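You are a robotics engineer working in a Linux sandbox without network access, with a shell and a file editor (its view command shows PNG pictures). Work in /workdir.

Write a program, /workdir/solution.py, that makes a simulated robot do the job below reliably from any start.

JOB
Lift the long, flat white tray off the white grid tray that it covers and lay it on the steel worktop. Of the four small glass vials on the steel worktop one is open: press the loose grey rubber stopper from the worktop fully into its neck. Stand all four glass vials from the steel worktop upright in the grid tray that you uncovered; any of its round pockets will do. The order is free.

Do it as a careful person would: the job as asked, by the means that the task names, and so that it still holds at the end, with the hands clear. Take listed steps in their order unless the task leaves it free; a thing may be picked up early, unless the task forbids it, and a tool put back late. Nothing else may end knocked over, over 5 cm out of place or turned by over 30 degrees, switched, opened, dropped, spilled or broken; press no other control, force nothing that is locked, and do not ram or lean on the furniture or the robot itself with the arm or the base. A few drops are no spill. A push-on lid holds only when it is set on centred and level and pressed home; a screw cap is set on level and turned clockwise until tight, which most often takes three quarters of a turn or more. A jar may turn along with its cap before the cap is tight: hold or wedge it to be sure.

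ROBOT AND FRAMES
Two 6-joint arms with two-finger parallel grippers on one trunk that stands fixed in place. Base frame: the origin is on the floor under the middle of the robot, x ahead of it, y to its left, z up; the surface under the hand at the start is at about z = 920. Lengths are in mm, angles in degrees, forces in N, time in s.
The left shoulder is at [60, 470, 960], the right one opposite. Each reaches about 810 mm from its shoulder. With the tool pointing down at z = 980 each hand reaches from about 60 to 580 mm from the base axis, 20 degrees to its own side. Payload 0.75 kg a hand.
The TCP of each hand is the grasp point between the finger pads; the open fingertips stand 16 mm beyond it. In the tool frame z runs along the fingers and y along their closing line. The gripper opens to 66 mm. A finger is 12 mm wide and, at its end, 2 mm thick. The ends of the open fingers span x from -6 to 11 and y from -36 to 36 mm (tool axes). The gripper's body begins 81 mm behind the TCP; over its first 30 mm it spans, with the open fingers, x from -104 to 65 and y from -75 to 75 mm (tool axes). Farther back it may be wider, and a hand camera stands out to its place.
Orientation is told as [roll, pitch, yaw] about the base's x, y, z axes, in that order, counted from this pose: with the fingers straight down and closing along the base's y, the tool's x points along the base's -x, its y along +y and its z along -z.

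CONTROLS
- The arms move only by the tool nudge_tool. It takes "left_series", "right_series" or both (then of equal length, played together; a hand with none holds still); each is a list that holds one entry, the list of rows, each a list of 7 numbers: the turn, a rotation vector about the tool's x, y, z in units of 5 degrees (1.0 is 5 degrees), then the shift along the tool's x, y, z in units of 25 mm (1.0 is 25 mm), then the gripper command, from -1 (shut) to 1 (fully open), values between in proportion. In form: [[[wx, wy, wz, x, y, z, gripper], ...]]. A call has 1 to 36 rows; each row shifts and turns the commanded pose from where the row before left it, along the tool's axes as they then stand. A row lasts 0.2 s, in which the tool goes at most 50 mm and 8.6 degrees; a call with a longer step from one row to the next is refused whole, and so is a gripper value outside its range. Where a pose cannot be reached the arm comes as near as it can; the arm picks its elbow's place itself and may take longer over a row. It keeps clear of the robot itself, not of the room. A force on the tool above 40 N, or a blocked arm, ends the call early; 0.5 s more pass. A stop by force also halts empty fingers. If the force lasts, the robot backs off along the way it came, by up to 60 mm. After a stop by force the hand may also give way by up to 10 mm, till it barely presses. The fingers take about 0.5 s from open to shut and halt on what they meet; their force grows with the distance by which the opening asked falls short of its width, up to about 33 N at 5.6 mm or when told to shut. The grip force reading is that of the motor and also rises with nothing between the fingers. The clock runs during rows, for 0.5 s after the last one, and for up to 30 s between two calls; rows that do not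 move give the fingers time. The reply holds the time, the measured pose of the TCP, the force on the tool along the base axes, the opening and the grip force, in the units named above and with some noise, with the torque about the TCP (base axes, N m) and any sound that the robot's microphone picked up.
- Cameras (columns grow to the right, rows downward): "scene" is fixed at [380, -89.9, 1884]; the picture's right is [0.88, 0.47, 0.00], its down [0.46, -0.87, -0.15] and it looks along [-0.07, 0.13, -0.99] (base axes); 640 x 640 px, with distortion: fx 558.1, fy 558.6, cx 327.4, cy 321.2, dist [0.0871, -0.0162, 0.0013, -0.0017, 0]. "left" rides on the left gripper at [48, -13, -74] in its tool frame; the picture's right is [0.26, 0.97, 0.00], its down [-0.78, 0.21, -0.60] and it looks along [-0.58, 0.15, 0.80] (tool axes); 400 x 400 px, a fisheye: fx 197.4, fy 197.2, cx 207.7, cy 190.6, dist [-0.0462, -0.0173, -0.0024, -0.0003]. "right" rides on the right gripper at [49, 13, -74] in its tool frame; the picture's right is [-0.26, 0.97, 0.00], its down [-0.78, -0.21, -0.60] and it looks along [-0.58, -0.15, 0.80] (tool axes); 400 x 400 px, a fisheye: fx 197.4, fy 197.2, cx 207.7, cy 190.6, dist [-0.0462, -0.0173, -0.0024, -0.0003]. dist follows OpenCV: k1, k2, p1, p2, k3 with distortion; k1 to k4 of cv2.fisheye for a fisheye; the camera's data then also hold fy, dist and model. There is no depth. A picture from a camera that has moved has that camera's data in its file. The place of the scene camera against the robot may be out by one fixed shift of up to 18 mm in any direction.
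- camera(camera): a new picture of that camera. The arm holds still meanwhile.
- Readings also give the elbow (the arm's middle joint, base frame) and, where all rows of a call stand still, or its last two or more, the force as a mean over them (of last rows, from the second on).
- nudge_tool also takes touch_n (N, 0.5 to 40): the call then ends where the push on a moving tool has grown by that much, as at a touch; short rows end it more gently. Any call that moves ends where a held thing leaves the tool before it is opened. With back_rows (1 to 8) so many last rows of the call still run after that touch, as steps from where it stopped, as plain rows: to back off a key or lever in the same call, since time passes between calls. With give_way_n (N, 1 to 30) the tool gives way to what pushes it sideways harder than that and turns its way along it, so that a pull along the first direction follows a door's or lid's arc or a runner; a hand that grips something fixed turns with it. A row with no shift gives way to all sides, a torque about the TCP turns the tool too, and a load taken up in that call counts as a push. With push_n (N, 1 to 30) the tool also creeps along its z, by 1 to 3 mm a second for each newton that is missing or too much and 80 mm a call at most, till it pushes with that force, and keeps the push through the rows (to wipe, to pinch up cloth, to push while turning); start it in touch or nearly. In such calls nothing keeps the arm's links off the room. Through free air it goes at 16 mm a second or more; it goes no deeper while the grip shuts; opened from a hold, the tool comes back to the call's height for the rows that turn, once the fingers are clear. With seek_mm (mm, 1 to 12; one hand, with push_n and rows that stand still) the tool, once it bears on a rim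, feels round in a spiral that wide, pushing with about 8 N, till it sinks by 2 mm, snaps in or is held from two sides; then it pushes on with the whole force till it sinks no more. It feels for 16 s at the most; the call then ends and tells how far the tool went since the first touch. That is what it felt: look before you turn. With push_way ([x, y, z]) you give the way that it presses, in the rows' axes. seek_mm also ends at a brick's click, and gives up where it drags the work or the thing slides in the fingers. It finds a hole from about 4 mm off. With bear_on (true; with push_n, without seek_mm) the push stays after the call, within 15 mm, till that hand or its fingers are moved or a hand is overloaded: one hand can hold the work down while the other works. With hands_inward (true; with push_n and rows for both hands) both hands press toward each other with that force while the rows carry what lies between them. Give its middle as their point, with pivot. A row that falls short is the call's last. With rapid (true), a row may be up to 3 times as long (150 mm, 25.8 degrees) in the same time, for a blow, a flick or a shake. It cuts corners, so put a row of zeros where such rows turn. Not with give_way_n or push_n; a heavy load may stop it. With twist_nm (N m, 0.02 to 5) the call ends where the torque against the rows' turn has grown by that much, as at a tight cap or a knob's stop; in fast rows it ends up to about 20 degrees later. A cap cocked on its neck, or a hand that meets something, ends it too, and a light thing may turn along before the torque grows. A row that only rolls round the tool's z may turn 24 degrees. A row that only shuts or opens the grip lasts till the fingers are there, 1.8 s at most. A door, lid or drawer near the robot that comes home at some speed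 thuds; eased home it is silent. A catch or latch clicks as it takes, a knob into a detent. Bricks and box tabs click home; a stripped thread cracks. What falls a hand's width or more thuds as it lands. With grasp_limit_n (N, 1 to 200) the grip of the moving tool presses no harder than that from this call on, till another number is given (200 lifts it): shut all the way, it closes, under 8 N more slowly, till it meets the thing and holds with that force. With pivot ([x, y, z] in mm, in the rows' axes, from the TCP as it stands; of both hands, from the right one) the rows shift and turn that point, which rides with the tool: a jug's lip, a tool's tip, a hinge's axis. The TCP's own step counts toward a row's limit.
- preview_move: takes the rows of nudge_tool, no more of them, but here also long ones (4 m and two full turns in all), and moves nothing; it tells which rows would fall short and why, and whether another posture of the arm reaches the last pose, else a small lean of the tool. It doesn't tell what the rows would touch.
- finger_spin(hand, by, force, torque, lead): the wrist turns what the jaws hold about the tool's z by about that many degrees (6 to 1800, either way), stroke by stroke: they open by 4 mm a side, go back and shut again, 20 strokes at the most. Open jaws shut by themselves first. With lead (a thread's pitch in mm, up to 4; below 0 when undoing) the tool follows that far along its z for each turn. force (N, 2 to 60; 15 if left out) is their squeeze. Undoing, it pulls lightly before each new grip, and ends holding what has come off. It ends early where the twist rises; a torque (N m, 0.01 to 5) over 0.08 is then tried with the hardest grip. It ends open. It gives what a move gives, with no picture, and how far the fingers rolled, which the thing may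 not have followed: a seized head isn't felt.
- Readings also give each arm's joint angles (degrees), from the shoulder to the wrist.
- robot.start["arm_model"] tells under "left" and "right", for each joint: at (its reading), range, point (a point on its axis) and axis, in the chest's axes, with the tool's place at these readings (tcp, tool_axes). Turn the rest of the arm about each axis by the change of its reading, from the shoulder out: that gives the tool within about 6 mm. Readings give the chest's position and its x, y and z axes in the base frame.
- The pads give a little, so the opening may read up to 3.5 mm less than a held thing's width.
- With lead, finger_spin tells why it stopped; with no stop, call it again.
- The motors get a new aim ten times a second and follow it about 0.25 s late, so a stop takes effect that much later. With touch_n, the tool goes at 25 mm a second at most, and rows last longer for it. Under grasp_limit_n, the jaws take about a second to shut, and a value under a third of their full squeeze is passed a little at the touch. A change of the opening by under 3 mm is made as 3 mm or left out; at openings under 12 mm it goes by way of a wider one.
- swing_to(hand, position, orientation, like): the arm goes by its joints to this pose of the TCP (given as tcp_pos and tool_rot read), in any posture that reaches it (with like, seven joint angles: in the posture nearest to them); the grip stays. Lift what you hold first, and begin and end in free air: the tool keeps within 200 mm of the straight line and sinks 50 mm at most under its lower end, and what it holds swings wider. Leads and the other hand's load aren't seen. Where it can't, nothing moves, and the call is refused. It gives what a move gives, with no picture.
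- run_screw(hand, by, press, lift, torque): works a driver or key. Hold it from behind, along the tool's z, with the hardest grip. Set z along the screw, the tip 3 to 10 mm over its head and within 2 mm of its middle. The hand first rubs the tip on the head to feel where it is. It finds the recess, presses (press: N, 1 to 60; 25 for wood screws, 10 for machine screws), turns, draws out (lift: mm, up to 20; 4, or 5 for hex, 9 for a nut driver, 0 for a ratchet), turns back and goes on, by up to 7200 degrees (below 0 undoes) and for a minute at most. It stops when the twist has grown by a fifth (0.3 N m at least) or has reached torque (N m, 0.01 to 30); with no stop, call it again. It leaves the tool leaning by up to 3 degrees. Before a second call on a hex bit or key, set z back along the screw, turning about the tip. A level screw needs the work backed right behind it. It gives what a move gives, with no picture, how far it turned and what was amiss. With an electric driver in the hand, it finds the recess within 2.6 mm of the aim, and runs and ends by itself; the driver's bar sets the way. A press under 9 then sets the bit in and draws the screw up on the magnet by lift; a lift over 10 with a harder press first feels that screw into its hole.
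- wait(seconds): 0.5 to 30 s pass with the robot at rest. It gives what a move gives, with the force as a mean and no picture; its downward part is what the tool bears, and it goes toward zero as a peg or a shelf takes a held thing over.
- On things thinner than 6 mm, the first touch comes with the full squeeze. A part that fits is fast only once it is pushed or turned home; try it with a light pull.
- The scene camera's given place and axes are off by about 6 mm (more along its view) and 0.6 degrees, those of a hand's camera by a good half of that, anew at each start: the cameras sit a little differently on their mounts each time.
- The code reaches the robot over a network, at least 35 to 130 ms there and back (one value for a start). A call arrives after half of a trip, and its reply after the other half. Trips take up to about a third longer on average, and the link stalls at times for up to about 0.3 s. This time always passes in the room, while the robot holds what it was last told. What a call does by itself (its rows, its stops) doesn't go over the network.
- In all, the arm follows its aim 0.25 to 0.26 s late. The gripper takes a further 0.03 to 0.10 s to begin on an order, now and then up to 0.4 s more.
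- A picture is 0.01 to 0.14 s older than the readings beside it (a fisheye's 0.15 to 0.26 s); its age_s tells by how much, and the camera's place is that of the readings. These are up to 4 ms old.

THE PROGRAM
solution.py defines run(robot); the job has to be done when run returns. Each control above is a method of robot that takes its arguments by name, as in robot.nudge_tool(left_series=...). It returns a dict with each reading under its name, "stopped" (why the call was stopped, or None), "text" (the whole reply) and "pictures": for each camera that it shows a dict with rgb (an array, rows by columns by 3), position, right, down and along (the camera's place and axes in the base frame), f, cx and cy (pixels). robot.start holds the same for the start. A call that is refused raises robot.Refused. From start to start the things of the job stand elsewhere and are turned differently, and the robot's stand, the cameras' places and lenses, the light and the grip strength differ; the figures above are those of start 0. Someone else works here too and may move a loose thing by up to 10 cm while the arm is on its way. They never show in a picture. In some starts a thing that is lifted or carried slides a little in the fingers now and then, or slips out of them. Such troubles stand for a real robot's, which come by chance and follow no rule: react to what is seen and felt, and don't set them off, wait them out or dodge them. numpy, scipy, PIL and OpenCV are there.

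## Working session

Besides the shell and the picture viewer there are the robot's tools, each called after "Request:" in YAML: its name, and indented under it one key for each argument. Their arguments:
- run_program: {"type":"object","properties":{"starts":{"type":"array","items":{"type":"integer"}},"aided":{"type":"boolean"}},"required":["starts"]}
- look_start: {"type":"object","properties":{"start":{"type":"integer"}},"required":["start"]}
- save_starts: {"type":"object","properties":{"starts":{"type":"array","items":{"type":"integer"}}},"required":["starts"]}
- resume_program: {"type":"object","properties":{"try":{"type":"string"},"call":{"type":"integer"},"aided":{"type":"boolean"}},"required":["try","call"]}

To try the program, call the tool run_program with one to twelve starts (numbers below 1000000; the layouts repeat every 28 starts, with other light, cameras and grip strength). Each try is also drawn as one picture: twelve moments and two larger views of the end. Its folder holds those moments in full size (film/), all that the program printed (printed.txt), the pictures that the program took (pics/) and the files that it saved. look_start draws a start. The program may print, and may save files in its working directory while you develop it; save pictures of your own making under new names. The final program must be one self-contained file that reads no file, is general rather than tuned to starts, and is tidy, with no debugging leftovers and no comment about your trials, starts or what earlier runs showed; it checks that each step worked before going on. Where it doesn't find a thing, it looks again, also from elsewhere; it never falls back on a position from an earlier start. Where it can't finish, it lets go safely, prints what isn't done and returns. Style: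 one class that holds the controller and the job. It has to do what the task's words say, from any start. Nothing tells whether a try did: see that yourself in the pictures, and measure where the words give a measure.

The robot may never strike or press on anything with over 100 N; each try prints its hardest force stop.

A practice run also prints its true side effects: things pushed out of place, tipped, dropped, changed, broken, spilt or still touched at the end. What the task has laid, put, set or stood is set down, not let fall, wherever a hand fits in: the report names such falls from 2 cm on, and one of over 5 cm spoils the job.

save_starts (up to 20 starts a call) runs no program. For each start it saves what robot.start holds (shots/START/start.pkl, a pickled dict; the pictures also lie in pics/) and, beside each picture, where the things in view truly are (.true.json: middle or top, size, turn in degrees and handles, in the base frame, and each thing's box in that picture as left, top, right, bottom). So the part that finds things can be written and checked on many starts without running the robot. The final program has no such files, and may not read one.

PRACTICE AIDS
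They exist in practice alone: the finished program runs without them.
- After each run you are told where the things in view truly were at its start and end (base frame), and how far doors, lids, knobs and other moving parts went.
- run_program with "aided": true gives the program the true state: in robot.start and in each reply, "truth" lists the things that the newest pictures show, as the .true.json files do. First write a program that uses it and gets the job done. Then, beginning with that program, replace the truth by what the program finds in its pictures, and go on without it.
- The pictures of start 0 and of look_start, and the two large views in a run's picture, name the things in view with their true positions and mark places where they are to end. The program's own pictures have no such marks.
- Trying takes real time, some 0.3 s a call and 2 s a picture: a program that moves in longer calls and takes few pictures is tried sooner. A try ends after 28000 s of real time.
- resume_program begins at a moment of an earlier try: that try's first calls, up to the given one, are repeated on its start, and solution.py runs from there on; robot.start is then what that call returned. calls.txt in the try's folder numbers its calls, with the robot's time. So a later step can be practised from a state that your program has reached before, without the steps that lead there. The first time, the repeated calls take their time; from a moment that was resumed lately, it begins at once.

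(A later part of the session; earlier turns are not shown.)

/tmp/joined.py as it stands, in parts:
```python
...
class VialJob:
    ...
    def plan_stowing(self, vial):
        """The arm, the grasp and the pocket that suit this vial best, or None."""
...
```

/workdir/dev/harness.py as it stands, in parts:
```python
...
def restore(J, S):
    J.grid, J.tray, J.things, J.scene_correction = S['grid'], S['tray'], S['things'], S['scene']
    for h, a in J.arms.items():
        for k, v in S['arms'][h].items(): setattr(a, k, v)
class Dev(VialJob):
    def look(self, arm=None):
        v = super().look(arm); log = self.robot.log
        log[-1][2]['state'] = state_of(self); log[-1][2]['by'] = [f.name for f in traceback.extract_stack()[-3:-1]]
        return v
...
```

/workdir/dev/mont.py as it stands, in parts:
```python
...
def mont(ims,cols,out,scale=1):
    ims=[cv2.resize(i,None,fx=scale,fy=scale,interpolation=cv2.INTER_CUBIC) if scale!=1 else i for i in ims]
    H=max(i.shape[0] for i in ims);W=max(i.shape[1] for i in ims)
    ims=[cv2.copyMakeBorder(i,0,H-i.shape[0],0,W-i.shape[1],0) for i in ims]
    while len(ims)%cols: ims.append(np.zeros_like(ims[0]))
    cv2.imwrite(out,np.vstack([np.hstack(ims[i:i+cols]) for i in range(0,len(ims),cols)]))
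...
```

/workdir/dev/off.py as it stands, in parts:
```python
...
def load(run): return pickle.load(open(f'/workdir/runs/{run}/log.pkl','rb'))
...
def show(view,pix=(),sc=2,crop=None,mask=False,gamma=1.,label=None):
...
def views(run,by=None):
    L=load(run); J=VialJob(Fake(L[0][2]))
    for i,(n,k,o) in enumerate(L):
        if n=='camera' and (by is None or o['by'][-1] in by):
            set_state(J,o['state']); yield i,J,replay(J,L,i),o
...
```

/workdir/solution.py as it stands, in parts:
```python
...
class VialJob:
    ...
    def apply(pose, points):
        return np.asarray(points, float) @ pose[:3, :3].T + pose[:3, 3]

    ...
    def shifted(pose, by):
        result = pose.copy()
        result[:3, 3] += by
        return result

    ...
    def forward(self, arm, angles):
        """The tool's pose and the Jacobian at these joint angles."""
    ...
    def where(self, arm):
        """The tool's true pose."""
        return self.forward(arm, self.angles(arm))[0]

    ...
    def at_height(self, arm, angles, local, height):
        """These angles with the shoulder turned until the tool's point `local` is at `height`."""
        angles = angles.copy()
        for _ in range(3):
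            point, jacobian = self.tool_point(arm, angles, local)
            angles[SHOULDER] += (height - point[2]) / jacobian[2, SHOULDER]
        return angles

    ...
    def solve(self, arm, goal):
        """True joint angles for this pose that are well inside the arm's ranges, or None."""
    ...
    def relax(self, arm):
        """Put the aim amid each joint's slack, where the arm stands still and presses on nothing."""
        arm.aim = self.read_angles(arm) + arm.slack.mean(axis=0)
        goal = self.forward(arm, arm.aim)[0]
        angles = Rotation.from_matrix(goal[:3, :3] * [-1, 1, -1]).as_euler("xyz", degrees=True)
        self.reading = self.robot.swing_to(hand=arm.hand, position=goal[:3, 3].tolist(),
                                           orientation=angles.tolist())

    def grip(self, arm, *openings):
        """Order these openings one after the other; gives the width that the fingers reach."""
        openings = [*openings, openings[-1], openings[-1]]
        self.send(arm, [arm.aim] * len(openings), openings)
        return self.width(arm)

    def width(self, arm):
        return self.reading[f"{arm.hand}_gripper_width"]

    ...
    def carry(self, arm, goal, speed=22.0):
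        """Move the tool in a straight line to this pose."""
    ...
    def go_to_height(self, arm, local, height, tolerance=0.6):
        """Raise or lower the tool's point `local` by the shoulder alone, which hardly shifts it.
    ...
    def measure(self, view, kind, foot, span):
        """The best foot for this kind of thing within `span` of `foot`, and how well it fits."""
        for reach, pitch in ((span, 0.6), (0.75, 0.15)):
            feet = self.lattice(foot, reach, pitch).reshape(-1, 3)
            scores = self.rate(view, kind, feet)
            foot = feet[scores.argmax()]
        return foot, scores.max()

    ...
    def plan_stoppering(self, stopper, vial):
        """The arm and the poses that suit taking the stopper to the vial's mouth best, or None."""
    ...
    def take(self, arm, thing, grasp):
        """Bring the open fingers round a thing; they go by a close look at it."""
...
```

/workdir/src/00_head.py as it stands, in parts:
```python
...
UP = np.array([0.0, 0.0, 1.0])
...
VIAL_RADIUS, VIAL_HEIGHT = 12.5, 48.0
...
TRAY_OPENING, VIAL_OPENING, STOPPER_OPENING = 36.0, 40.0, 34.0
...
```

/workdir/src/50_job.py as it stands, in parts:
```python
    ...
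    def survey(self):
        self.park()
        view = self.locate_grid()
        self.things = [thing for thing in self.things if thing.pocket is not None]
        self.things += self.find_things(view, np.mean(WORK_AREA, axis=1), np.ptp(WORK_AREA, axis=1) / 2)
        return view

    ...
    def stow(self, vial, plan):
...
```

```bash
cd /workdir; cat src/40_plan.py src/50_job.py; cat dev/harness.py dev/build.sh; cat /tmp/exp.py; cat dev/off.py
```

```text
    # ---------------------------------------------------------------- planning

    def hand_points(self, opening):
        """Points all over the fingers, the camera and the front of the gripper's body."""
        depths = np.linspace(FINGER[0, 0], FINGER[-1, 0], 10)
        sections = np.transpose([np.interp(-depths, -FINGER[:, 0], column) for column in FINGER.T])
        fingers = [self.finger_corners(sections, opening, side).reshape(-1, 3) for side in (-1, 1)]
        body = [[x, y, -81] for x in np.linspace(-104, 65, 7) for y in np.linspace(-75, 75, 7)]
        return np.vstack([*fingers, body, [[x, y, -71] for x in (38, 65) for y in (-26, 0, 26)]])

    def clearance(self, points, but=None):
        """The least distance of each set of points from the worktop and all on it but one thing."""
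        z = points[..., 2]
        gaps = [z - self.worktop, np.maximum(self.outside(self.grid, GRID_HALF, points), z - self.grid[2, 3])]
        if self.tray is not None and but is not self.tray:
            gaps.append(np.maximum(self.outside(self.tray, TRAY_HALF, points), z - self.tray[2, 3] - TRAY_HEIGHT))
        for thing in self.things:
            if thing is not but:
                beside = np.linalg.norm(points[..., :2] - thing.foot[:2], axis=-1) - VIAL_RADIUS
                gaps.append(np.maximum(beside, z - thing.foot[2] - HEIGHT[thing.kind]))
        return np.min(gaps, axis=(0, -1))

    def postures(self, arm, point, lean, points, but, held=np.eye(4)):
        """Ways to bring the fingertips, or the `held` thing's foot, to a point: (cost, pose) each."""
        found = []
        for swing in np.arange(-90, 91, 15) * (1.0 if lean <= 10 else 0.6):
            pose = self.tool_pose(point, self.bearing(arm, point) + swing, lean, FINGERTIPS)
            stretch = np.linalg.norm(self.apply(pose, WRIST_CENTRE) - arm.points[SHOULDER])
            if stretch < ARM_LENGTH:
                room = self.clearance(self.apply(pose, points), but)
                if room > 2.5:
                    cost = 0.1 * abs(swing) + 0.5 * max(0, stretch - 570) + 0.3 * max(0, 14 - room) ** 2
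                    found.append((cost, pose))
        return sorted(found, key=lambda entry: entry[0])

    def pocket_floor(self, pocket, grid=None):
        return self.apply(self.grid if grid is None else grid, POCKETS[pocket] - POCKET_DEPTH * UP)

    def carry_height(self, thing, start, end):
        """The least height at which a vial's foot passes clear of everything on a straight way."""
        way = np.linspace(start, end, 30)
        for height in self.grid[2, 3] + np.array([12, 33]):
            way[:, 2] = height
            others = [other for other in self.things if other is not thing
                      and other.foot[2] + HEIGHT[other.kind] > height - 8]
            if all(np.linalg.norm(way[:, :2] - other.foot[:2], axis=1).min() > 44 for other in others):
                return height
        return self.grid[2, 3] + 45

    def plan_stowing(self, vial):
        """The arm, the grasp and the pocket that suit this vial best, or None."""
        taken = [thing.foot for thing in self.things if thing.pocket is not None]
        points, plans = self.hand_points(VIAL_OPENING), []
        for arm in self.arms.values():
            for lean in range(0, 56, 5):
                grasps = self.postures(arm, vial.foot + VIAL_GRIP * UP, lean, points, vial)
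                if not grasps or (plans and lean > min(plan.cost for plan in plans)):
                    continue
                for pocket in range(len(POCKETS)):
                    floor = self.pocket_floor(pocket)
                    nearest = min([np.linalg.norm((floor - foot)[:2]) for foot in taken], default=np.inf)
                    places = self.postures(arm, floor + VIAL_GRIP * UP, lean, points, vial) if nearest > 20 else []
                    if places:
                        height = self.carry_height(vial, vial.foot, floor)
                        cost = (lean + grasps[0][0] + places[0][0] + 0.3 * max(0, 60 - nearest)
                                + 0.5 * (height - self.grid[2, 3] - 12) + 0.02 * np.linalg.norm(floor - vial.foot))
                        plans.append(SimpleNamespace(cost=cost, arm=arm, grasp=grasps[0][1], place=places[0][1],
                                                     pocket=pocket, height=height))
        return self.cheapest(plans)

    def plan_stoppering(self, stopper, vial):
        """The arm and the poses that suit taking the stopper to the vial's mouth best, or None."""
        points, plans = self.hand_points(STOPPER_OPENING), []
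        for arm in self.arms.values():
            for lean in range(0, 56, 5):
                grasps = self.postures(arm, stopper.foot + STOPPER_GRIP * UP, lean, points + 0, stopper)
                places = self.postures(arm, vial.foot + VIAL_HEIGHT * UP, lean, points, vial)
                if grasps and places:
                    plans.append(SimpleNamespace(cost=lean + grasps[0][0] + places[0][0], arm=arm,
                                                 grasp=grasps[0][1], place=places[0][1]))
        return self.cheapest(plans)

    def cheapest(self, plans):
        for plan in sorted(plans, key=lambda plan: plan.cost):
            if all(self.solve(plan.arm, pose) is not None for pose in (plan.grasp, plan.place)):
                return plan
        return None

    def plan_uncovering(self, view):
        """The arm, the pinch on the tray's long wall, and a bare part of the worktop for the tray."""
        plans, footprint = [], self.lattice(np.zeros(3), TRAY_HALF + 25, 3).reshape(-1, 3)
        footprint = footprint[self.outside(np.eye(4), TRAY_HALF, footprint) < 25]
        pinches = []
        for side in (-1, 1):
            for heading in (-90, 90):
                for lean in range(0, 41, 10):
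                    pinch = self.tool_pose([side * (TRAY_HALF[0] - TRAY_RIM / 2), 0, TRAY_GRIP], heading, lean, FINGERTIPS)
                    pinches.append((lean, self.nudged(pinch, np.array([0, 0, 0, 0, side * FINGER_TAPER, 0]),
                                                      self.apply(pinch, FINGERTIPS))))
        for along in np.r_[-460:-299:20, 300:461:20]:
            for across in (-70, -35, 0, 35):
                spot = self.grid @ self.pose([across, along, self.worktop - self.grid[2, 3]], np.eye(3))
                grain = self.sample(view.grain, self.project(view, self.apply(spot, footprint)))
                clutter = (np.linalg.norm(grain, axis=-1) > 0.6).mean()
                room = min([self.outside(spot, TRAY_HALF, thing.foot) for thing in self.things], default=np.inf)
                way = [self.between(self.tray, spot, share) for share in np.linspace(0, 1, 15)]
                passes = all(self.outside(pose, TRAY_HALF, thing.foot) > 30 for pose in way
                             for thing in self.things if thing.kind != STOPPER)
                cost = 3000 * clutter + 0.02 * abs(along) + 0.5 * max(0, 110 - room) + (0 if passes else 40)
                if room > 35:
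                    plans += [SimpleNamespace(cost=cost + 0.5 * lean, arm=arm, pinch=pinch, grasp=self.tray @ pinch,
                                              place=spot @ pinch, spot=spot, clutter=clutter,
                                              height=self.grid[2, 3] + (16 if passes else 42))
                              for arm in self.arms.values() for lean, pinch in pinches]
        return self.cheapest(plans)

    # ---------------------------------------------------------------- getting ready

    def locate_grid(self):
        """Find the grid from above and, once its true pose is known, correct that camera by it."""
        view = self.look()
        near = self.pose([*np.mean(WORK_AREA, axis=1), GRID_TOP], np.eye(3))
        seen = self.fit_grid(view, self.spot_grid(view, near, np.ptp(WORK_AREA, axis=1) / 2, [0], np.arange(-88, 90, 4)),
                             (2, 1.5, 1.5))
        if seen is None:
            raise Setback("the grid tray was not found")
        if self.grid is None:
            self.grid = self.pose([*seen[:2, 3], GRID_TOP], self.turn(self.turn_vector(seen[:3, :3])[2] * UP))
        correction = self.grid @ np.linalg.inv(seen)
        self.scene_correction, view.pose = correction @ self.scene_correction, correction @ view.pose
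        return view

    def calibrate_camera(self, arm):
        """Look at the fingers against the bright worktop, at a few openings."""
        towards = self.grid[:3, 3] - arm.points[SHOULDER]
        spot = arm.points[SHOULDER] + towards * min(0.7, 460 / np.linalg.norm(towards))
        spot[2] = TRAVEL_HEIGHT + 30
        self.travel(arm, self.solve(arm, self.tool_pose(spot, self.bearing(arm, spot), 0, FINGERTIPS)))
        views = []
        for opening in (66, 50, 36):
            self.grip(arm, opening)
            views.append(self.look(arm))
        if not self.calibrate_mount(arm, views):
            raise Setback(f"the {arm.hand} camera did not find its fingers")

    def calibrate_arm(self, arm):
        """Look at the grid from several sides, and fit the arm and its camera to what is seen."""
        if arm.mount_by_fingers is arm.camera:
            self.calibrate_camera(arm)
        arm.opening = FULL_OPENING
        for swing, lean, distance in VIEWPOINTS:
            centre = self.grid[:3, 3]
            poses = (self.tool_pose(centre, self.bearing(arm, centre) + swing, more, (15, 0, distance))
                     for more in range(lean, 56, 5))
            angles = next((angles for angles in (self.solve(arm, pose) for pose in poses) if angles is not None), None)
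            if angles is not None:
                self.travel(arm, angles)
                self.sight_grid(self.look(arm))
        if len(arm.sightings) < 3:
            raise Setback(f"the {arm.hand} camera did not find the grid tray")

    def sight_grid(self, view):
        """Fit the grid in a hand's picture and add that to the calibration; False if it isn't seen."""
        arm = view.arm
        span = 15 if len(arm.sightings) >= 3 else 30 if arm.sightings else 70
        seen = self.fit_grid(view, self.spot_grid(view, self.grid, (span, span), np.arange(-6, 7, 3), np.arange(-8, 9, 2)))
        if seen is not None:
            arm.sightings.append((view.angles, np.linalg.inv(seen) @ view.pose))
            before = self.grid
            self.calibrate()
            self.follow_grid(self.grid @ np.linalg.inv(before))
        return seen is not None

    def follow_grid(self, change):
        """Move what was measured against the grid along with a better estimate of its pose."""
        self.scene_correction = change @ self.scene_correction
        self.tray = None if self.tray is None else change @ self.tray
        for thing in self.things:
            thing.foot = self.apply(change, thing.foot)

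    def survey(self):
        self.park()
        view = self.locate_grid()
        self.things = [thing for thing in self.things if thing.pocket is not None]
        self.things += self.find_things(view, np.mean(WORK_AREA, axis=1), np.ptp(WORK_AREA, axis=1) / 2)
        return view

    # ---------------------------------------------------------------- the white tray

    def uncover_grid(self):
        self.park()
        view = self.locate_grid()
        self.tray, score = self.find_tray(view, self.grid, 120, 15)
        view = self.survey()
        plan = self.plan_uncovering(view)
        arm = plan.arm
        self.calibrate_arm(arm)
        view.pose = self.scene_correction @ self.camera_pose(view.picture)
        plan = self.plan_uncovering(view)
        arm.opening = TRAY_OPENING
        self.hover(arm, plan.grasp, 60)
        view = self.look(arm)
        self.sight_grid(view)
        self.tray, score = self.find_tray(self.refreshed(view), self.tray, 12, 3)
        print("tray", self.tray[:3, 3], score)
        grasp = self.tray @ plan.pinch
        self.hover(arm, grasp, 22)
        self.set_down(arm, FINGERTIPS, self.apply(grasp, FINGERTIPS), 0.8)
        self.look(arm)
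        print("width", self.grip(arm, 24, 14, 6, 0))
        self.look(arm)
        held = np.linalg.inv(self.where(arm)) @ self.tray
        self.go_to_height(arm, held[:3, 3], plan.height, 2)
        print("width", self.width(arm))
        self.look(arm)
        self.carry(arm, self.shifted(plan.spot, (plan.height - self.worktop) * UP) @ np.linalg.inv(held))
        self.look(arm)
        print("above", self.go_to_height(arm, held[:3, 3], self.worktop), self.width(arm))
        self.look(arm)
        self.grip(arm, 14, 22, TRAY_OPENING)
        self.tray = plan.spot
        self.go_to_height(arm, FINGERTIPS, TRAVEL_HEIGHT, 10)

    def refreshed(self, view):
        """The same picture, with its camera's pose by the newest calibration."""
        view.tool = self.forward(view.arm, view.angles + view.arm.offsets)[0]
        view.pose = view.tool @ view.arm.mount
        return view

    def hover(self, arm, pose, height):
        """Go to where lowering the fingertips by `height` gives this pose."""
        angles = self.solve(arm, pose)
        if angles is None:
            raise Setback("a pose is out of reach")
        goal = self.at_height(arm, angles, FINGERTIPS, self.apply(pose, FINGERTIPS)[2] + height)
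        now, then = self.where(arm), self.forward(arm, goal)[0]
        if np.linalg.norm((now - then)[:2, 3]) < 25:
            self.carry(arm, then, 12)
        else:
            self.travel(arm, goal)

    def set_down(self, arm, local, target, tolerance=0.5):
        self.line_up(arm, local, target, tolerance)
        return self.go_to_height(arm, local, target[2])

    # ---------------------------------------------------------------- the vials

    def take(self, arm, thing, grasp):
        """Bring the open fingers round a thing; they go by a close look at it."""
        planned = thing.foot
        top = thing.foot[2] + HEIGHT[thing.kind] - self.apply(grasp, FINGERTIPS)[2]
        for height, span in ((top + 45, 12), (top + 14, 4)):
            self.hover(arm, self.shifted(grasp, thing.foot - planned), height)
            thing.foot, score = self.measure(self.look(arm), thing.kind, thing.foot, span)
            print("measured", thing.kind, thing.foot, score)
            if score < 0.4:
                raise Setback(f"the {thing.kind} is not where it was")
        above = self.set_down(arm, FINGERTIPS, self.apply(grasp, FINGERTIPS) + thing.foot - planned)
        print("at grasp", above, self.measure(self.look(arm), thing.kind, thing.foot, 3))

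    def stow(self, vial, plan):
        arm = plan.arm
        arm.opening = VIAL_OPENING
        self.take(arm, vial, plan.grasp)
        print("width", self.grip(arm, 33, 28, 23, 17))
        tool = self.where(arm)
        foot = self.apply(np.linalg.inv(tool), vial.foot) * [1, 0, 1]
        self.look(arm)
        self.go_to_height(arm, foot, plan.height, 2)
        floor = self.pocket_floor(plan.pocket)
        place = self.shifted(plan.place, floor - self.apply(plan.place, foot))
        hover = self.at_height(arm, self.solve(arm, place), foot, plan.height)
        self.carry(arm, self.forward(arm, hover)[0])
        self.go_to_height(arm, foot, self.grid[2, 3] + 10, 2)
        view = self.look(arm)
        seen = self.fit_grid(view, self.grid)
        floor = self.pocket_floor(plan.pocket, seen)
        print("pocket", plan.pocket, floor, floor - self.pocket_floor(plan.pocket), (view.pockets > .5).sum(), self.width(arm))
        self.line_up(arm, foot, floor)
        self.look(arm)
        print("rim", self.go_to_height(arm, foot, floor[2] + POCKET_DEPTH - 6), "floor", self.go_to_height(arm, foot, floor[2]))
        self.look(arm)
        self.grip(arm, 26, 31, VIAL_OPENING)
        vial.pocket, vial.foot = plan.pocket, self.pocket_floor(plan.pocket)
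        self.go_to_height(arm, FINGERTIPS, vial.foot[2] + HEIGHT[vial.kind] + 20, 5)
        print("stowed", self.measure(self.look(arm), vial.kind, vial.foot, 3), vial.foot)

    def work(self):
        for arm in self.arms.values():
            self.relax(arm)
        self.uncover_grid()
        for arm in self.arms.values():
            self.park()
            self.calibrate_arm(arm)
        for _ in range(4):
            self.survey()
            vials = [thing for thing in self.things if thing.kind != STOPPER and thing.pocket is None]
            vial = min(vials, key=lambda thing: (thing.kind != OPEN, np.linalg.norm(thing.foot - self.grid[:3, 3])))
            self.stow(vial, self.plan_stowing(vial))
        self.survey()


import pickle, time, traceback
class Logged:
    def __init__(s, robot):
        s.r = robot; s.start = robot.start; s.Refused = robot.Refused; s.log = [('start', {}, dict(robot.start))]
    def __getattr__(s, name):
        def f(**k):
            o = getattr(s.r, name)(**k); s.log.append((name, k, dict(o)))
            if o.get('stopped'): print('STOPPED', len(s.log) - 1, o['stopped'])
            return o
        return f
    def save(s): pickle.dump(s.log, open('log.pkl', 'wb'))
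def state_of(J):
    import copy
    return copy.deepcopy(dict(grid=J.grid, tray=J.tray, things=J.things, scene=J.scene_correction,
        arms={h: {k: getattr(a, k) for k in ('mount', 'mount_by_fingers', 'offsets', 'slack', 'sightings', 'opening')} for h, a in J.arms.items()}))
def restore(J, S):
    J.grid, J.tray, J.things, J.scene_correction = S['grid'], S['tray'], S['things'], S['scene']
    for h, a in J.arms.items():
        for k, v in S['arms'][h].items(): setattr(a, k, v)
class Dev(VialJob):
    def look(self, arm=None):
        v = super().look(arm); log = self.robot.log
        log[-1][2]['state'] = state_of(self); log[-1][2]['by'] = [f.name for f in traceback.extract_stack()[-3:-1]]
        return v
def run(robot):
    np.set_printoptions(precision=2, suppress=True, linewidth=220, sign=' ')
    r = Logged(robot)
    try: experiment(r)
    finally: r.save()
cd /workdir; (cat src/00_head.py; echo; cat src/[1-8]*.py dev/harness.py /tmp/exp.py) > solution.py; python3 -c "import solution"
class Aided(Dev):
    def find_things(self, view, centre, span):
        out=[]
        for t in self.robot.log[-1][2]['truth']:
            if 'centre' not in t: continue
            k={'glass vial':OPEN,'stoppered vial':CLOSED,'rubber stopper':STOPPER}.get(t['name'])
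            if 'grid' in t['name']: G=np.array(t['centre'])
            if k and t['foot_top_z'][0]<925: out.append(SimpleNamespace(kind=k,foot=np.r_[t['centre'][:2],self.worktop],pocket=None))
        print('grid',self.grid[:3,3],'truth',[(t.kind[:9],t.foot[:2].tolist()) for t in out])
        for t in out: t.foot[:2]+=self.grid[:2,3]-G[:2]
        return out
    def calibrate_arm(self,arm):
        super().calibrate_arm(arm); r=self.calibrate()
        print('cal',arm.hand,len(arm.sightings),np.degrees(arm.offsets),self.grid[:3,3],'res',np.abs(r).max().round(1),(arm.mount-arm.camera)[:3,3])
def experiment(robot):
    Aided(robot).work()
import sys,os,pickle,time,json,glob,numpy as np,cv2
sys.path.insert(0,'/workdir/dev')
from mont import mont
from geo import truth,start
src=''.join(open(f).read() for f in sorted(glob.glob('/workdir/src/[0-8]*.py')))
open('/tmp/joined.py','w').write(src)
exec(compile(src,'/tmp/joined.py','exec'))
np.set_printoptions(precision=2,suppress=True,linewidth=220,sign=' ')
class Fake:
    def __init__(s,st): s.start=st; s.cur=st
    def camera(s,camera): return s.cur
def load(run): return pickle.load(open(f'/workdir/runs/{run}/log.pkl','rb'))
def replay(J,L,i):
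    n,k,o=L[i]
    for j in range(i,-1,-1):
        if 'left_tcp_pos' in L[j][2]: J.reading=L[j][2]; break
    J.robot.cur=o
    return J.look(J.arms.get(k['camera']))
def show(view,pix=(),sc=2,crop=None,mask=False,gamma=1.,label=None):
    im=view.picture['rgb'][:,:,::-1].copy()
    if gamma!=1: im=(255*(im/255.)**gamma).astype(np.uint8)
    if mask: im[view.clear<.5,2]=120
    x0=y0=0
    if crop is not None:
        x0,y0,x1,y1=[int(v) for v in crop]; im=cv2.copyMakeBorder(im,200,200,200,200,0)[y0+200:y1+200,x0+200:x1+200]
    im=cv2.resize(im,None,fx=sc,fy=sc,interpolation=cv2.INTER_CUBIC)
    for P,col in zip(pix,[(0,0,255),(0,255,0),(255,128,0),(0,255,255)]*9):
        for p in np.ravel(P): cv2.circle(im,(int(((p.real-x0+.5)*sc-.5)*4),int(((p.imag-y0+.5)*sc-.5)*4)),4,col,-1,shift=2)
    if label is not None: cv2.putText(im,str(label),(3,14),0,0.5,(0,255,255),1)
    return im
def true_things(T):
    out=[]
    for t in T:
        if 'centre' not in t: continue
        if t['name']=='glass vial': out.append((OPEN,np.array(t['centre'][:2])))
        if t['name']=='stoppered vial': out.append((CLOSED,np.array(t['centre'][:2])))
        if t['name']=='rubber stopper' and t['centre'][2]<940: out.append((STOPPER,np.array(t['centre'][:2])))
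    return out
def scene_job(i):
    st=start(i); J=VialJob(Fake(st)); G=np.array([t for t in truth(i) if 'grid' in t['name']][0]['centre'])+[0,0,14]
    v=J.look(); g=J.fit_grid(v,J.spot_grid(v,J.pose([450,50,GRID_TOP],np.eye(3)),(250,450),[0],[-4,0,4]),(2,1.5,1.5))
    J.grid=J.pose(G,np.eye(3)); J.scene_correction=J.grid@np.linalg.inv(g); return J,J.look()
def set_state(J,S):
    J.grid,J.tray,J.things,J.scene_correction=S['grid'],S['tray'],S['things'],S['scene']
    for h,a in J.arms.items():
        for kk,vv in S['arms'][h].items(): setattr(a,kk,vv)
def views(run,by=None):
    L=load(run); J=VialJob(Fake(L[0][2]))
    for i,(n,k,o) in enumerate(L):
        if n=='camera' and (by is None or o['by'][-1] in by):
            set_state(J,o['state']); yield i,J,replay(J,L,i),o
def commands(L,J,hand):
    a=J.arms[hand]; cmd=None
    for i,(n,k,o) in enumerate(L):
        if 'left_tcp_pos' in o: J.reading=o
        if n=='swing_to' and k['hand']==hand:
            cmd=J.pose(k['position'],Rotation.from_euler('xyz',k['orientation'],degrees=True).as_matrix()*[-1,1,-1])
        elif n=='nudge_tool' and hand+'_series' in k:
            for r in k[hand+'_series'][0]: cmd=cmd@J.pose(np.array(r[3:6])*25,J.turn(np.radians(r[:3])*5))
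        else: continue
        q=J.read_angles(a); yield i,k,o,np.degrees(q),np.degrees(J.inverse(a,cmd,q))
```

```bash
cd /workdir; ls runs runs/013*; cat runs/013*/printed.txt | tail -30; tail -20 runs/013*/calls.txt
```

```text
runs:
003_start3
004_start3
005_start3
006_start3
007_start3
008_start3
009_start3
010_start3
011_start3
012_start3
013_start3

runs/013_start3:
calls.txt
film
film.png
log.pkl
pics
printed.txt
solution.py
cal left 4 [-0.    0.18 -0.33  2.85  2.    1.71] [ 418.58   42.38  948.01] res 2.1 [ 0.87 -2.4   1.71]
tray [ 419.9    52.25  947.59] 0.522860589807583
width 10.8
width 10.8
above 0.011024650653780554 10.2
cal left 10 [-0.    0.19 -0.18  2.7   1.78  1.66] [ 419.72   42.43  947.16] res 3.8 [ 0.73 -2.14  1.6 ]
cal right 5 [-0.78 -0.17  0.01  2.61 -0.68  1.56] [ 431.16   52.95  947.65] res 4.0 [-1.65  0.72  0.93]
grid [ 431.16   52.95  947.65] truth [('open vial', [440.0, -212.0]), ('stoppered', [530.0, 250.0]), ('stoppered', [520.0, -150.0]), ('stoppered', [360.0, -250.0]), ('stopper', [330.0, -150.0])]
measured open vial [ 440.56 -210.1   919.65] 0.5785402772960225
measured open vial [ 436.21 -214.45  919.65] 0.012847324324523764
Traceback (most recent call last):
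  File "solution.py", line 993, in run
    try: experiment(r)
         ~~~~~~~~~~^^^
  File "solution.py", line 1010, in experiment
    Aided(robot).work()
    ~~~~~~~~~~~~~~~~~^^
  File "solution.py", line 962, in work
    self.stow(vial, self.plan_stowing(vial))
    ~~~~~~~~~^^^^^^^^^^^^^^^^^^^^^^^^^^^^^^^
  File "solution.py", line 927, in stow
    self.take(arm, vial, plan.grasp)
    ~~~~~~~~~^^^^^^^^^^^^^^^^^^^^^^^
  File "solution.py", line 920, in take
    raise Setback(f"the {thing.kind} is not where it was")
RuntimeError: the open vial is not where it was
59 129.2 s nudge_tool
60 129.3 s camera
61 130.7 s nudge_tool
62 130.8 s camera
63 134.5 s nudge_tool
64 134.6 s camera
65 139.2 s nudge_tool
66 139.3 s camera
67 145.4 s nudge_tool
68 145.5 s camera
69 150.3 s nudge_tool
70 150.3 s camera
71 154.4 s nudge_tool
72 154.5 s camera
73 161.4 s nudge_tool
74 161.4 s camera
75 167.3 s nudge_tool
76 167.4 s camera
77 170.4 s nudge_tool
78 170.5 s camera
```

View /workdir/start0/pics/000_scene.png

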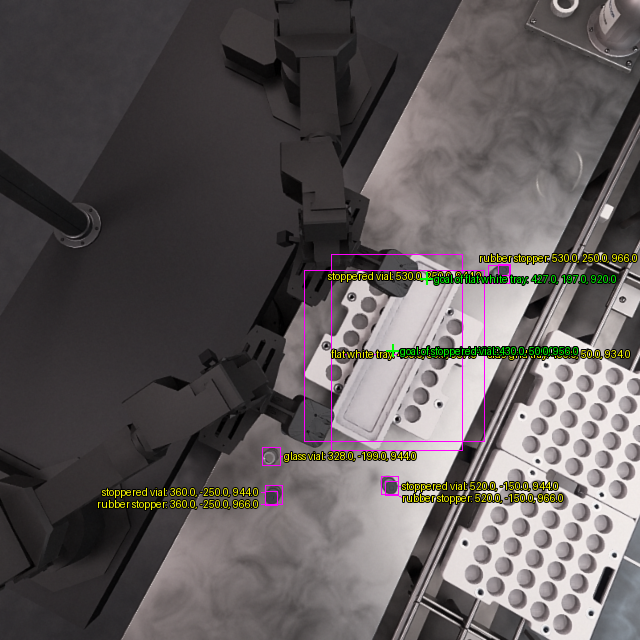

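```bash
cd /workdir; python3 - <<'E'
import re
p='src/50_job.py'; s=open(p).read()
old=s[s.index("        for _ in range(4):\n            self.survey()"):]
new='''        for _ in range(7):
            self.survey()
            vials = [thing for thing in self.things if thing.kind != STOPPER and thing.pocket is None]
            if not vials:
                break
            vial = min(vials, key=lambda thing: (thing.kind != OPEN, np.linalg.norm(thing.foot - self.grid[:3, 3])))
            try:
                self.stow(vial, self.plan_stowing(vial))
            except Setback as setback:
                print("setback:", setback)
'''
s=s.replace(old,new); open(p,'w').write(s)
E
sh dev/build.sh
```

```text
(no output)
```

Request:
run_program:
  starts: [3]
  aided: true

```text
start 3: the program ran to its end; ended at 400 s after 208 calls; force stops 0; side effects: none; picture: runs/014_start3/film.png
truly, at the start (base frame, mm): flat white tray middle [430.0, 50.0, 957.0], turned -90.0 degrees; steel worktop top [426.0, 197.0, 920.0], turned -90.0 degrees; glass vial middle [440.0, -212.0, 944.0], turned 170.0 degrees; side grid tray middle [430.0, 50.0, 934.0], turned -90.0 degrees; stoppered vial middle [530.0, 250.0, 944.0], turned -90.0 degrees; stoppered vial middle [520.0, -150.0, 944.0], turned -90.0 degrees; stoppered vial middle [360.0, -250.0, 944.0], turned -90.0 degrees; rubber stopper middle [360.0, -250.0, 966.0], turned -90.0 degrees; rubber stopper middle [330.0, -150.0, 925.0], turned -90.0 degrees; rubber stopper middle [520.0, -150.0, 966.0], turned -90.0 degrees; rubber stopper middle [530.0, 250.0, 966.0], turned -90.0 degrees
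truly, at the end (base frame, mm): flat white tray middle [357.0, 469.0, 929.0], turned -90.0 degrees; steel worktop top [426.0, 197.0, 920.0], turned -90.0 degrees; glass vial middle [357.0, -32.0, 956.0], turned -168.0 degrees; side grid tray middle [430.0, 50.0, 934.0], turned -90.0 degrees; stoppered vial middle [429.0, 131.0, 956.0], turned -109.0 degrees; stoppered vial middle [430.0, -32.0, 956.0], turned -74.0 degrees; stoppered vial middle [502.0, -31.0, 956.0], turned -81.0 degrees; rubber stopper middle [330.0, -150.0, 925.0], turned -90.0 degrees; rubber stopper middle [429.0, 131.0, 978.0], turned -109.0 degrees; rubber stopper middle [430.0, -32.0, 978.0], turned -74.0 degrees
truly, parts that move: lane stop peg slides from 0 (shut) to 25 (open) mm: 0 at the start, 0 to 0 on the way, 0 at the end
es 2.8 [-1.67  0.76  0.96]
grid [ 430.74   53.35  947.42] truth [('open vial', [440.0, -212.0]), ('stoppered', [530.0, 250.0]), ('stoppered', [520.0, -150.0]), ('stoppered', [360.0, -250.0]), ('stopper', [330.0, -150.0])]
measured open vial [ 440.29 -208.8   919.42] 0.5358747574569763
measured open vial [ 441.34 -208.65  919.42] 0.5669843425597602
at grasp -0.9093003592529385 (array([ 441.19, -209.25,  919.42]), np.float64(0.4559397033832961))
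width 20.7
pocket 0 [358.72 -28.63 930.89] [ 0.44 -0.43 -0.53] 11 20.7
rim -1.4743201531615568 floor 0.07617503309631957
stowed (array([357.83, -28.5 , 931.42]), np.float64(0.5042275359415401)) [358.28 -28.2  931.42]
grid [ 430.74   53.35  947.42] truth [('stoppered', [530.0, 250.0]), ('stoppered', [520.0, -150.0]), ('stoppered', [360.0, -250.0]), ('stopper', [330.0, -150.0])]
measured stoppered vial [ 521.19 -146.5   919.42] 0.8974058201397899
measured stoppered vial [ 521.79 -146.65  919.42] 0.9193185255745465
at grasp -0.0370105250827919 (array([ 521.49, -146.95,  919.42]), np.float64(0.8375383193997893))
width 20.1
pocket 12 [430.78 -28.04 931.77] [-0.3  -0.14  0.36] 13 20.1
rim -0.20117616854099651 floor -0.6241064672935863
stowed (array([430.18, -28.95, 931.42]), np.float64(0.48980332009777666)) [431.08 -27.9  931.42]
grid [ 430.74   53.35  947.42] truth [('stoppered', [530.0, 250.0]), ('stoppered', [360.0, -250.0]), ('stopper', [330.0, -150.0])]
measured stoppered vial [ 527.14  254.1   919.42] 0.9104603706468364
measured stoppered vial [ 527.59  255.15  919.42] 0.909987799192907
at grasp -1.6882105836060646 (array([ 525.94,  254.55,  919.42]), np.float64(0.8580360542054399))
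width 19.5
pocket 17 [ 428.78  134.02  930.27] [-1.63 -0.58 -1.15] 14 19.5
rim -0.03257590043131131 floor 1.4714532411153414
stowed (array([ 428.46,  133.55,  931.42]), np.float64(0.7210952490313013)) [ 430.41  134.6   931.42]
grid [ 430.74   53.35  947.42] truth [('stoppered', [360.0, -250.0]), ('stopper', [330.0, -150.0])]
measured stoppered vial [ 360.74 -246.65  919.42] 0.8799650419234304
measured stoppered vial [ 361.64 -247.25  919.42] 0.9098230137751008
at grasp 0.11821934702777526 (array([ 361.04, -247.4 ,  919.42]), np.float64(0.9138477513836843))
width 20.4
pocket 24 [504.22 -28.12 931.87] [ 0.34 -0.52  0.45] 15 20.4
rim -1.6985158998551242 floor -0.20860854261729855
stowed (array([503.88, -27.  , 931.42]), np.float64(0.6592434326503706)) [503.88 -27.6  931.42]
grid [ 430.74   53.35  947.42] truth [('stopper', [330.0, -150.0])]
```

View /workdir/runs/014_start3/film.png

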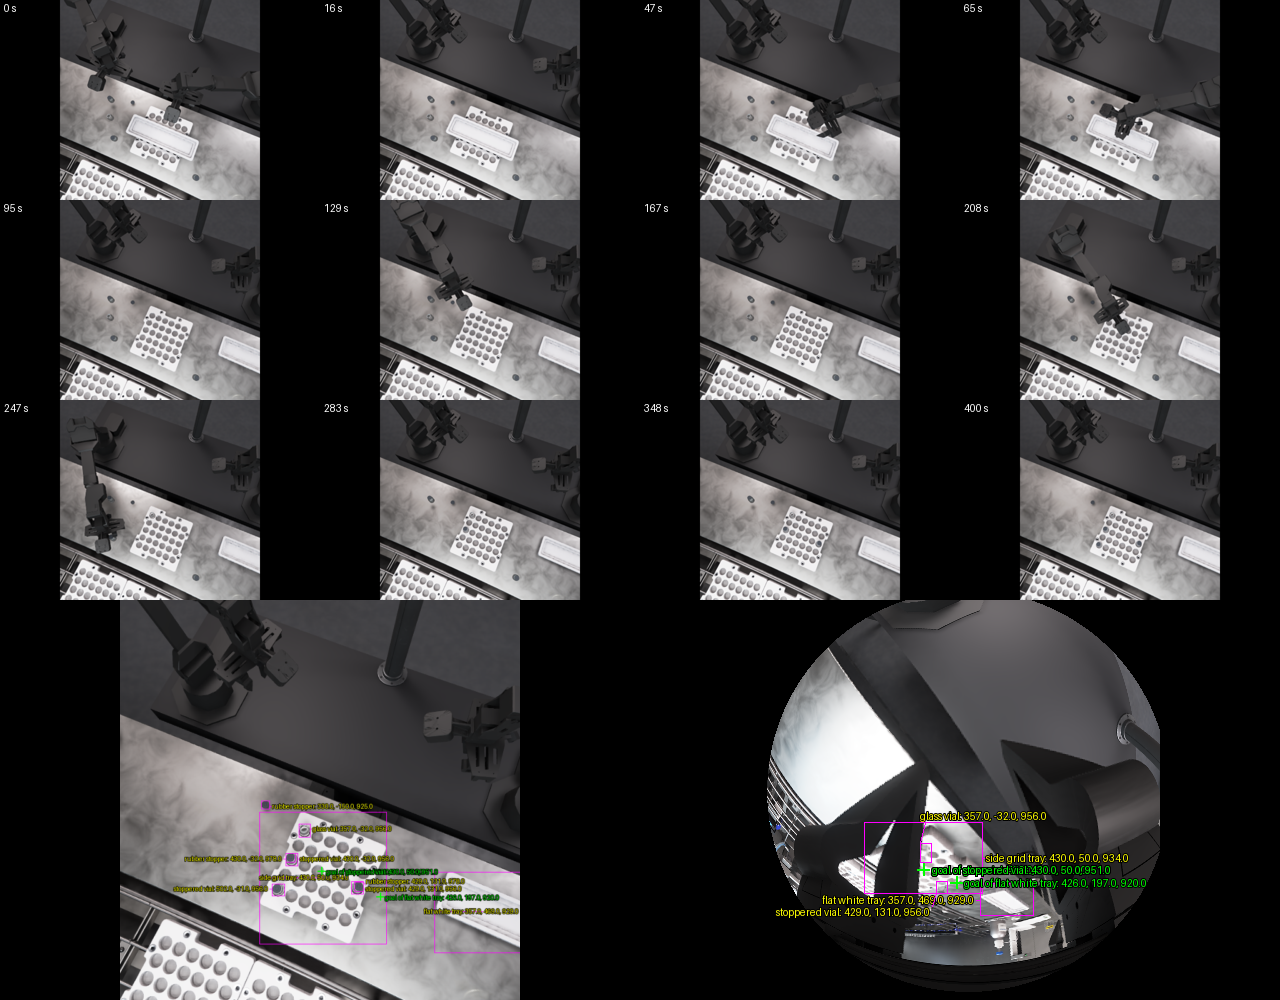

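```bash
cd /workdir; cat > /tmp/a.py <<'E'
exec(open('/workdir/dev/off.py').read())
ims=[]
for i,J,v,o in views('014_start3',['take','stow']):
    if o['by'][-1] in('take','stow'): ims.append(show(v,sc=1,label=f"{i} {o['by'][-1]}"))
print(len(ims))
cv2.imwrite('v/a.png',mont(ims[:16],4))
E
python3 /tmp/a.py; cat dev/mont.py
```

```text
32
import sys,pickle,cv2,numpy as np
def mont(ims,cols,out,scale=1):
    ims=[cv2.resize(i,None,fx=scale,fy=scale,interpolation=cv2.INTER_CUBIC) if scale!=1 else i for i in ims]
    H=max(i.shape[0] for i in ims);W=max(i.shape[1] for i in ims)
    ims=[cv2.copyMakeBorder(i,0,H-i.shape[0],0,W-i.shape[1],0) for i in ims]
    while len(ims)%cols: ims.append(np.zeros_like(ims[0]))
    cv2.imwrite(out,np.vstack([np.hstack(ims[i:i+cols]) for i in range(0,len(ims),cols)]))
if __name__=='__main__':
    L=pickle.load(open(sys.argv[1]+'/log.pkl','rb'))
    cols=int(sys.argv[2]); sc=float(sys.argv[3]); crop=None
    ims=[]
    for a in sys.argv[4:]:
        if ':' in a: crop=[int(v) for v in a.split(':')]; continue
        for c,p in L[int(a)][2]['pictures'].items():
            im=p['rgb'][:,:,::-1].copy()
            if crop: im=im[crop[1]:crop[3],crop[0]:crop[2]].copy()
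            im=cv2.resize(im,None,fx=sc,fy=sc,interpolation=cv2.INTER_CUBIC)
            cv2.putText(im,a,(5,20),0,0.6,(0,255,255),2); ims.append(im)
    mont(ims,cols,'v/a.png')Traceback (most recent call last):
  File "/tmp/a.py", line 6, in <module>
    cv2.imwrite('v/a.png',mont(ims[:16],4))
                          ~~~~^^^^^^^^^^^^
TypeError: mont() missing 1 required positional argument: 'out'
```

```bash
cd /workdir; sed -i "s/^def mont(ims,cols,out,scale=1)/def mont(ims,cols,out='\/workdir\/v\/a.png',scale=1)/" dev/mont.py; cat > /tmp/a.py <<'E'
exec(open('/workdir/dev/off.py').read())
ims=[]
for i,J,v,o in views('014_start3',['take','stow']):
    ims.append(show(v,sc=1,label=f"{i} {o['by'][-1]}"))
print(len(ims))
mont(ims[:16],4)
E
python3 /tmp/a.py
```

```text
32
```

View /workdir/v/a.png

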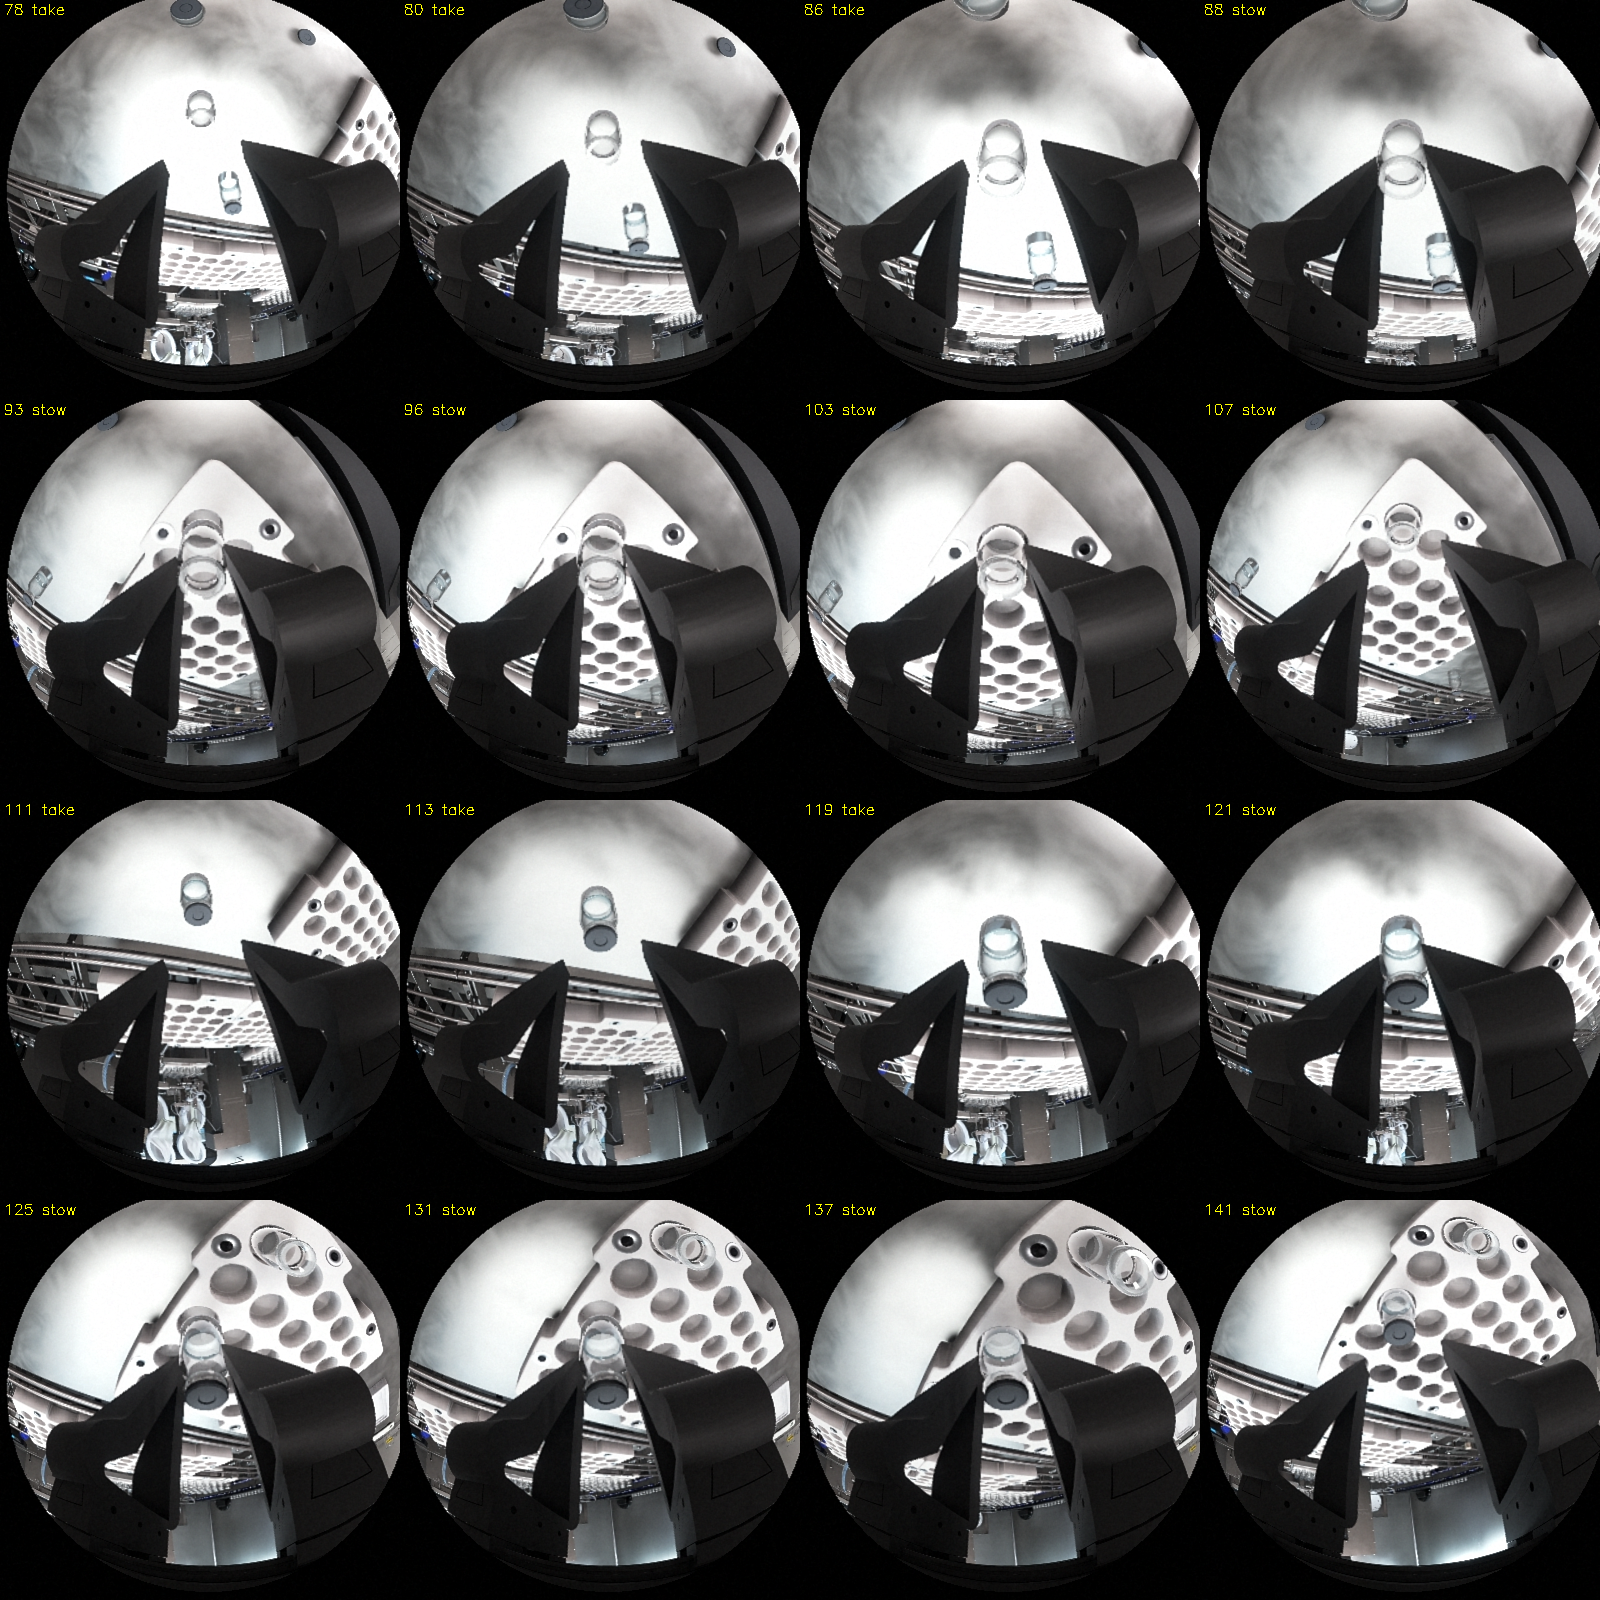

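```bash
cd /workdir; cat > dev/mkres.py <<'E'
# usage: mkres.py run call  -> /tmp/res.py with resumed(robot, cls)
import sys,pickle,base64,zlib,numpy as np
run,call=sys.argv[1],int(sys.argv[2])
L=pickle.load(open(f'/workdir/runs/{run}/log.pkl','rb'))
off=L[0][2].get('_offset',0)
st=dict(L[0][2].get('_first',L[0][2])); st['pictures']={c:{k:v for k,v in p.items() if k!='rgb'} for c,p in st['pictures'].items()}; st.pop('truth',None)
S=[o['state'] for n,k,o in L[:call-off+1] if 'state' in o][-1]
b=base64.b64encode(zlib.compress(pickle.dumps((st,S)))).decode()
open('/tmp/res.py','w').write(f'''
import base64,zlib
def resumed(robot,cls):
    st,S=pickle.loads(zlib.decompress(base64.b64decode("{b}")))
    J=cls(SimpleNamespace(start=st)); J.robot=robot; restore(J,S)
    robot.log[0]=('start',{{}},dict(st,_offset={call},_first=st))
    J.reading=robot.wait(seconds=0.5)
    for a in J.arms.values(): J.relax(a)
    return J
''')
E
cat > dev/build.sh <<'E'
cd /workdir; touch /tmp/res.py; (cat src/00_head.py; echo; cat src/[1-8]*.py dev/harness.py dev/aided.py /tmp/res.py /tmp/exp.py) > solution.py; python3 -c "import solution"
E
python3 - <<'E'
s=open('/tmp/exp.py').read()
open('/workdir/dev/aided.py','w').write(s[:s.index('def experiment')])
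E
python3 dev/mkres.py 014_start3 208
cat > /tmp/exp.py <<'E'
def tr(J,names=('glass vial','rubber stopper')):
    T=J.robot.log[-1][2].get('truth',[])
    return [(t['name'][:6],t['centre'],t.get('tilt')) for t in T if t['name'] in names and 'centre' in t and (t['name']=='glass vial' or np.hypot(t['centre'][0]-345,t['centre'][1]+90)<80)]
def experiment(robot):
    J=resumed(robot,Aided); self=J
    J.survey()
    stopper=[t for t in J.things if t.kind==STOPPER][0]; vial=[t for t in J.things if t.kind==OPEN][0]
    plan=J.plan_stoppering(stopper,vial); arm=plan.arm
    print(arm.hand,plan.cost,plan.grasp[:3,2],plan.place[:3,2])
    arm.opening=STOPPER_OPENING
    J.take(arm,stopper,plan.grasp)
    print('width',J.grip(arm,27,22,17,11))
    foot=J.apply(np.linalg.inv(J.where(arm)),stopper.foot)*[1,0,1]; print('foot',foot)
    J.look(arm); print(tr(J))
    lip=vial.foot+VIAL_HEIGHT*UP
    J.go_to_height(arm,foot,lip[2]+30,2)
    J.look(arm); print(tr(J),J.width(arm))
    place=J.shifted(plan.place,lip-J.apply(plan.place,foot))
    J.carry(arm,J.forward(arm,J.at_height(arm,J.solve(arm,place),foot,lip[2]+30))[0])
    v=J.look(arm); print(tr(J),J.measure(v,OPEN,vial.foot,4),J.apply(J.where(arm),foot))
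    for h in (20,12,5):
        J.go_to_height(arm,foot,lip[2]+h,1)
        v=J.look(arm); print(tr(J),J.measure(v,OPEN,vial.foot,4),J.apply(J.where(arm),foot))
E
sh dev/build.sh
```

```text
(no output)
```

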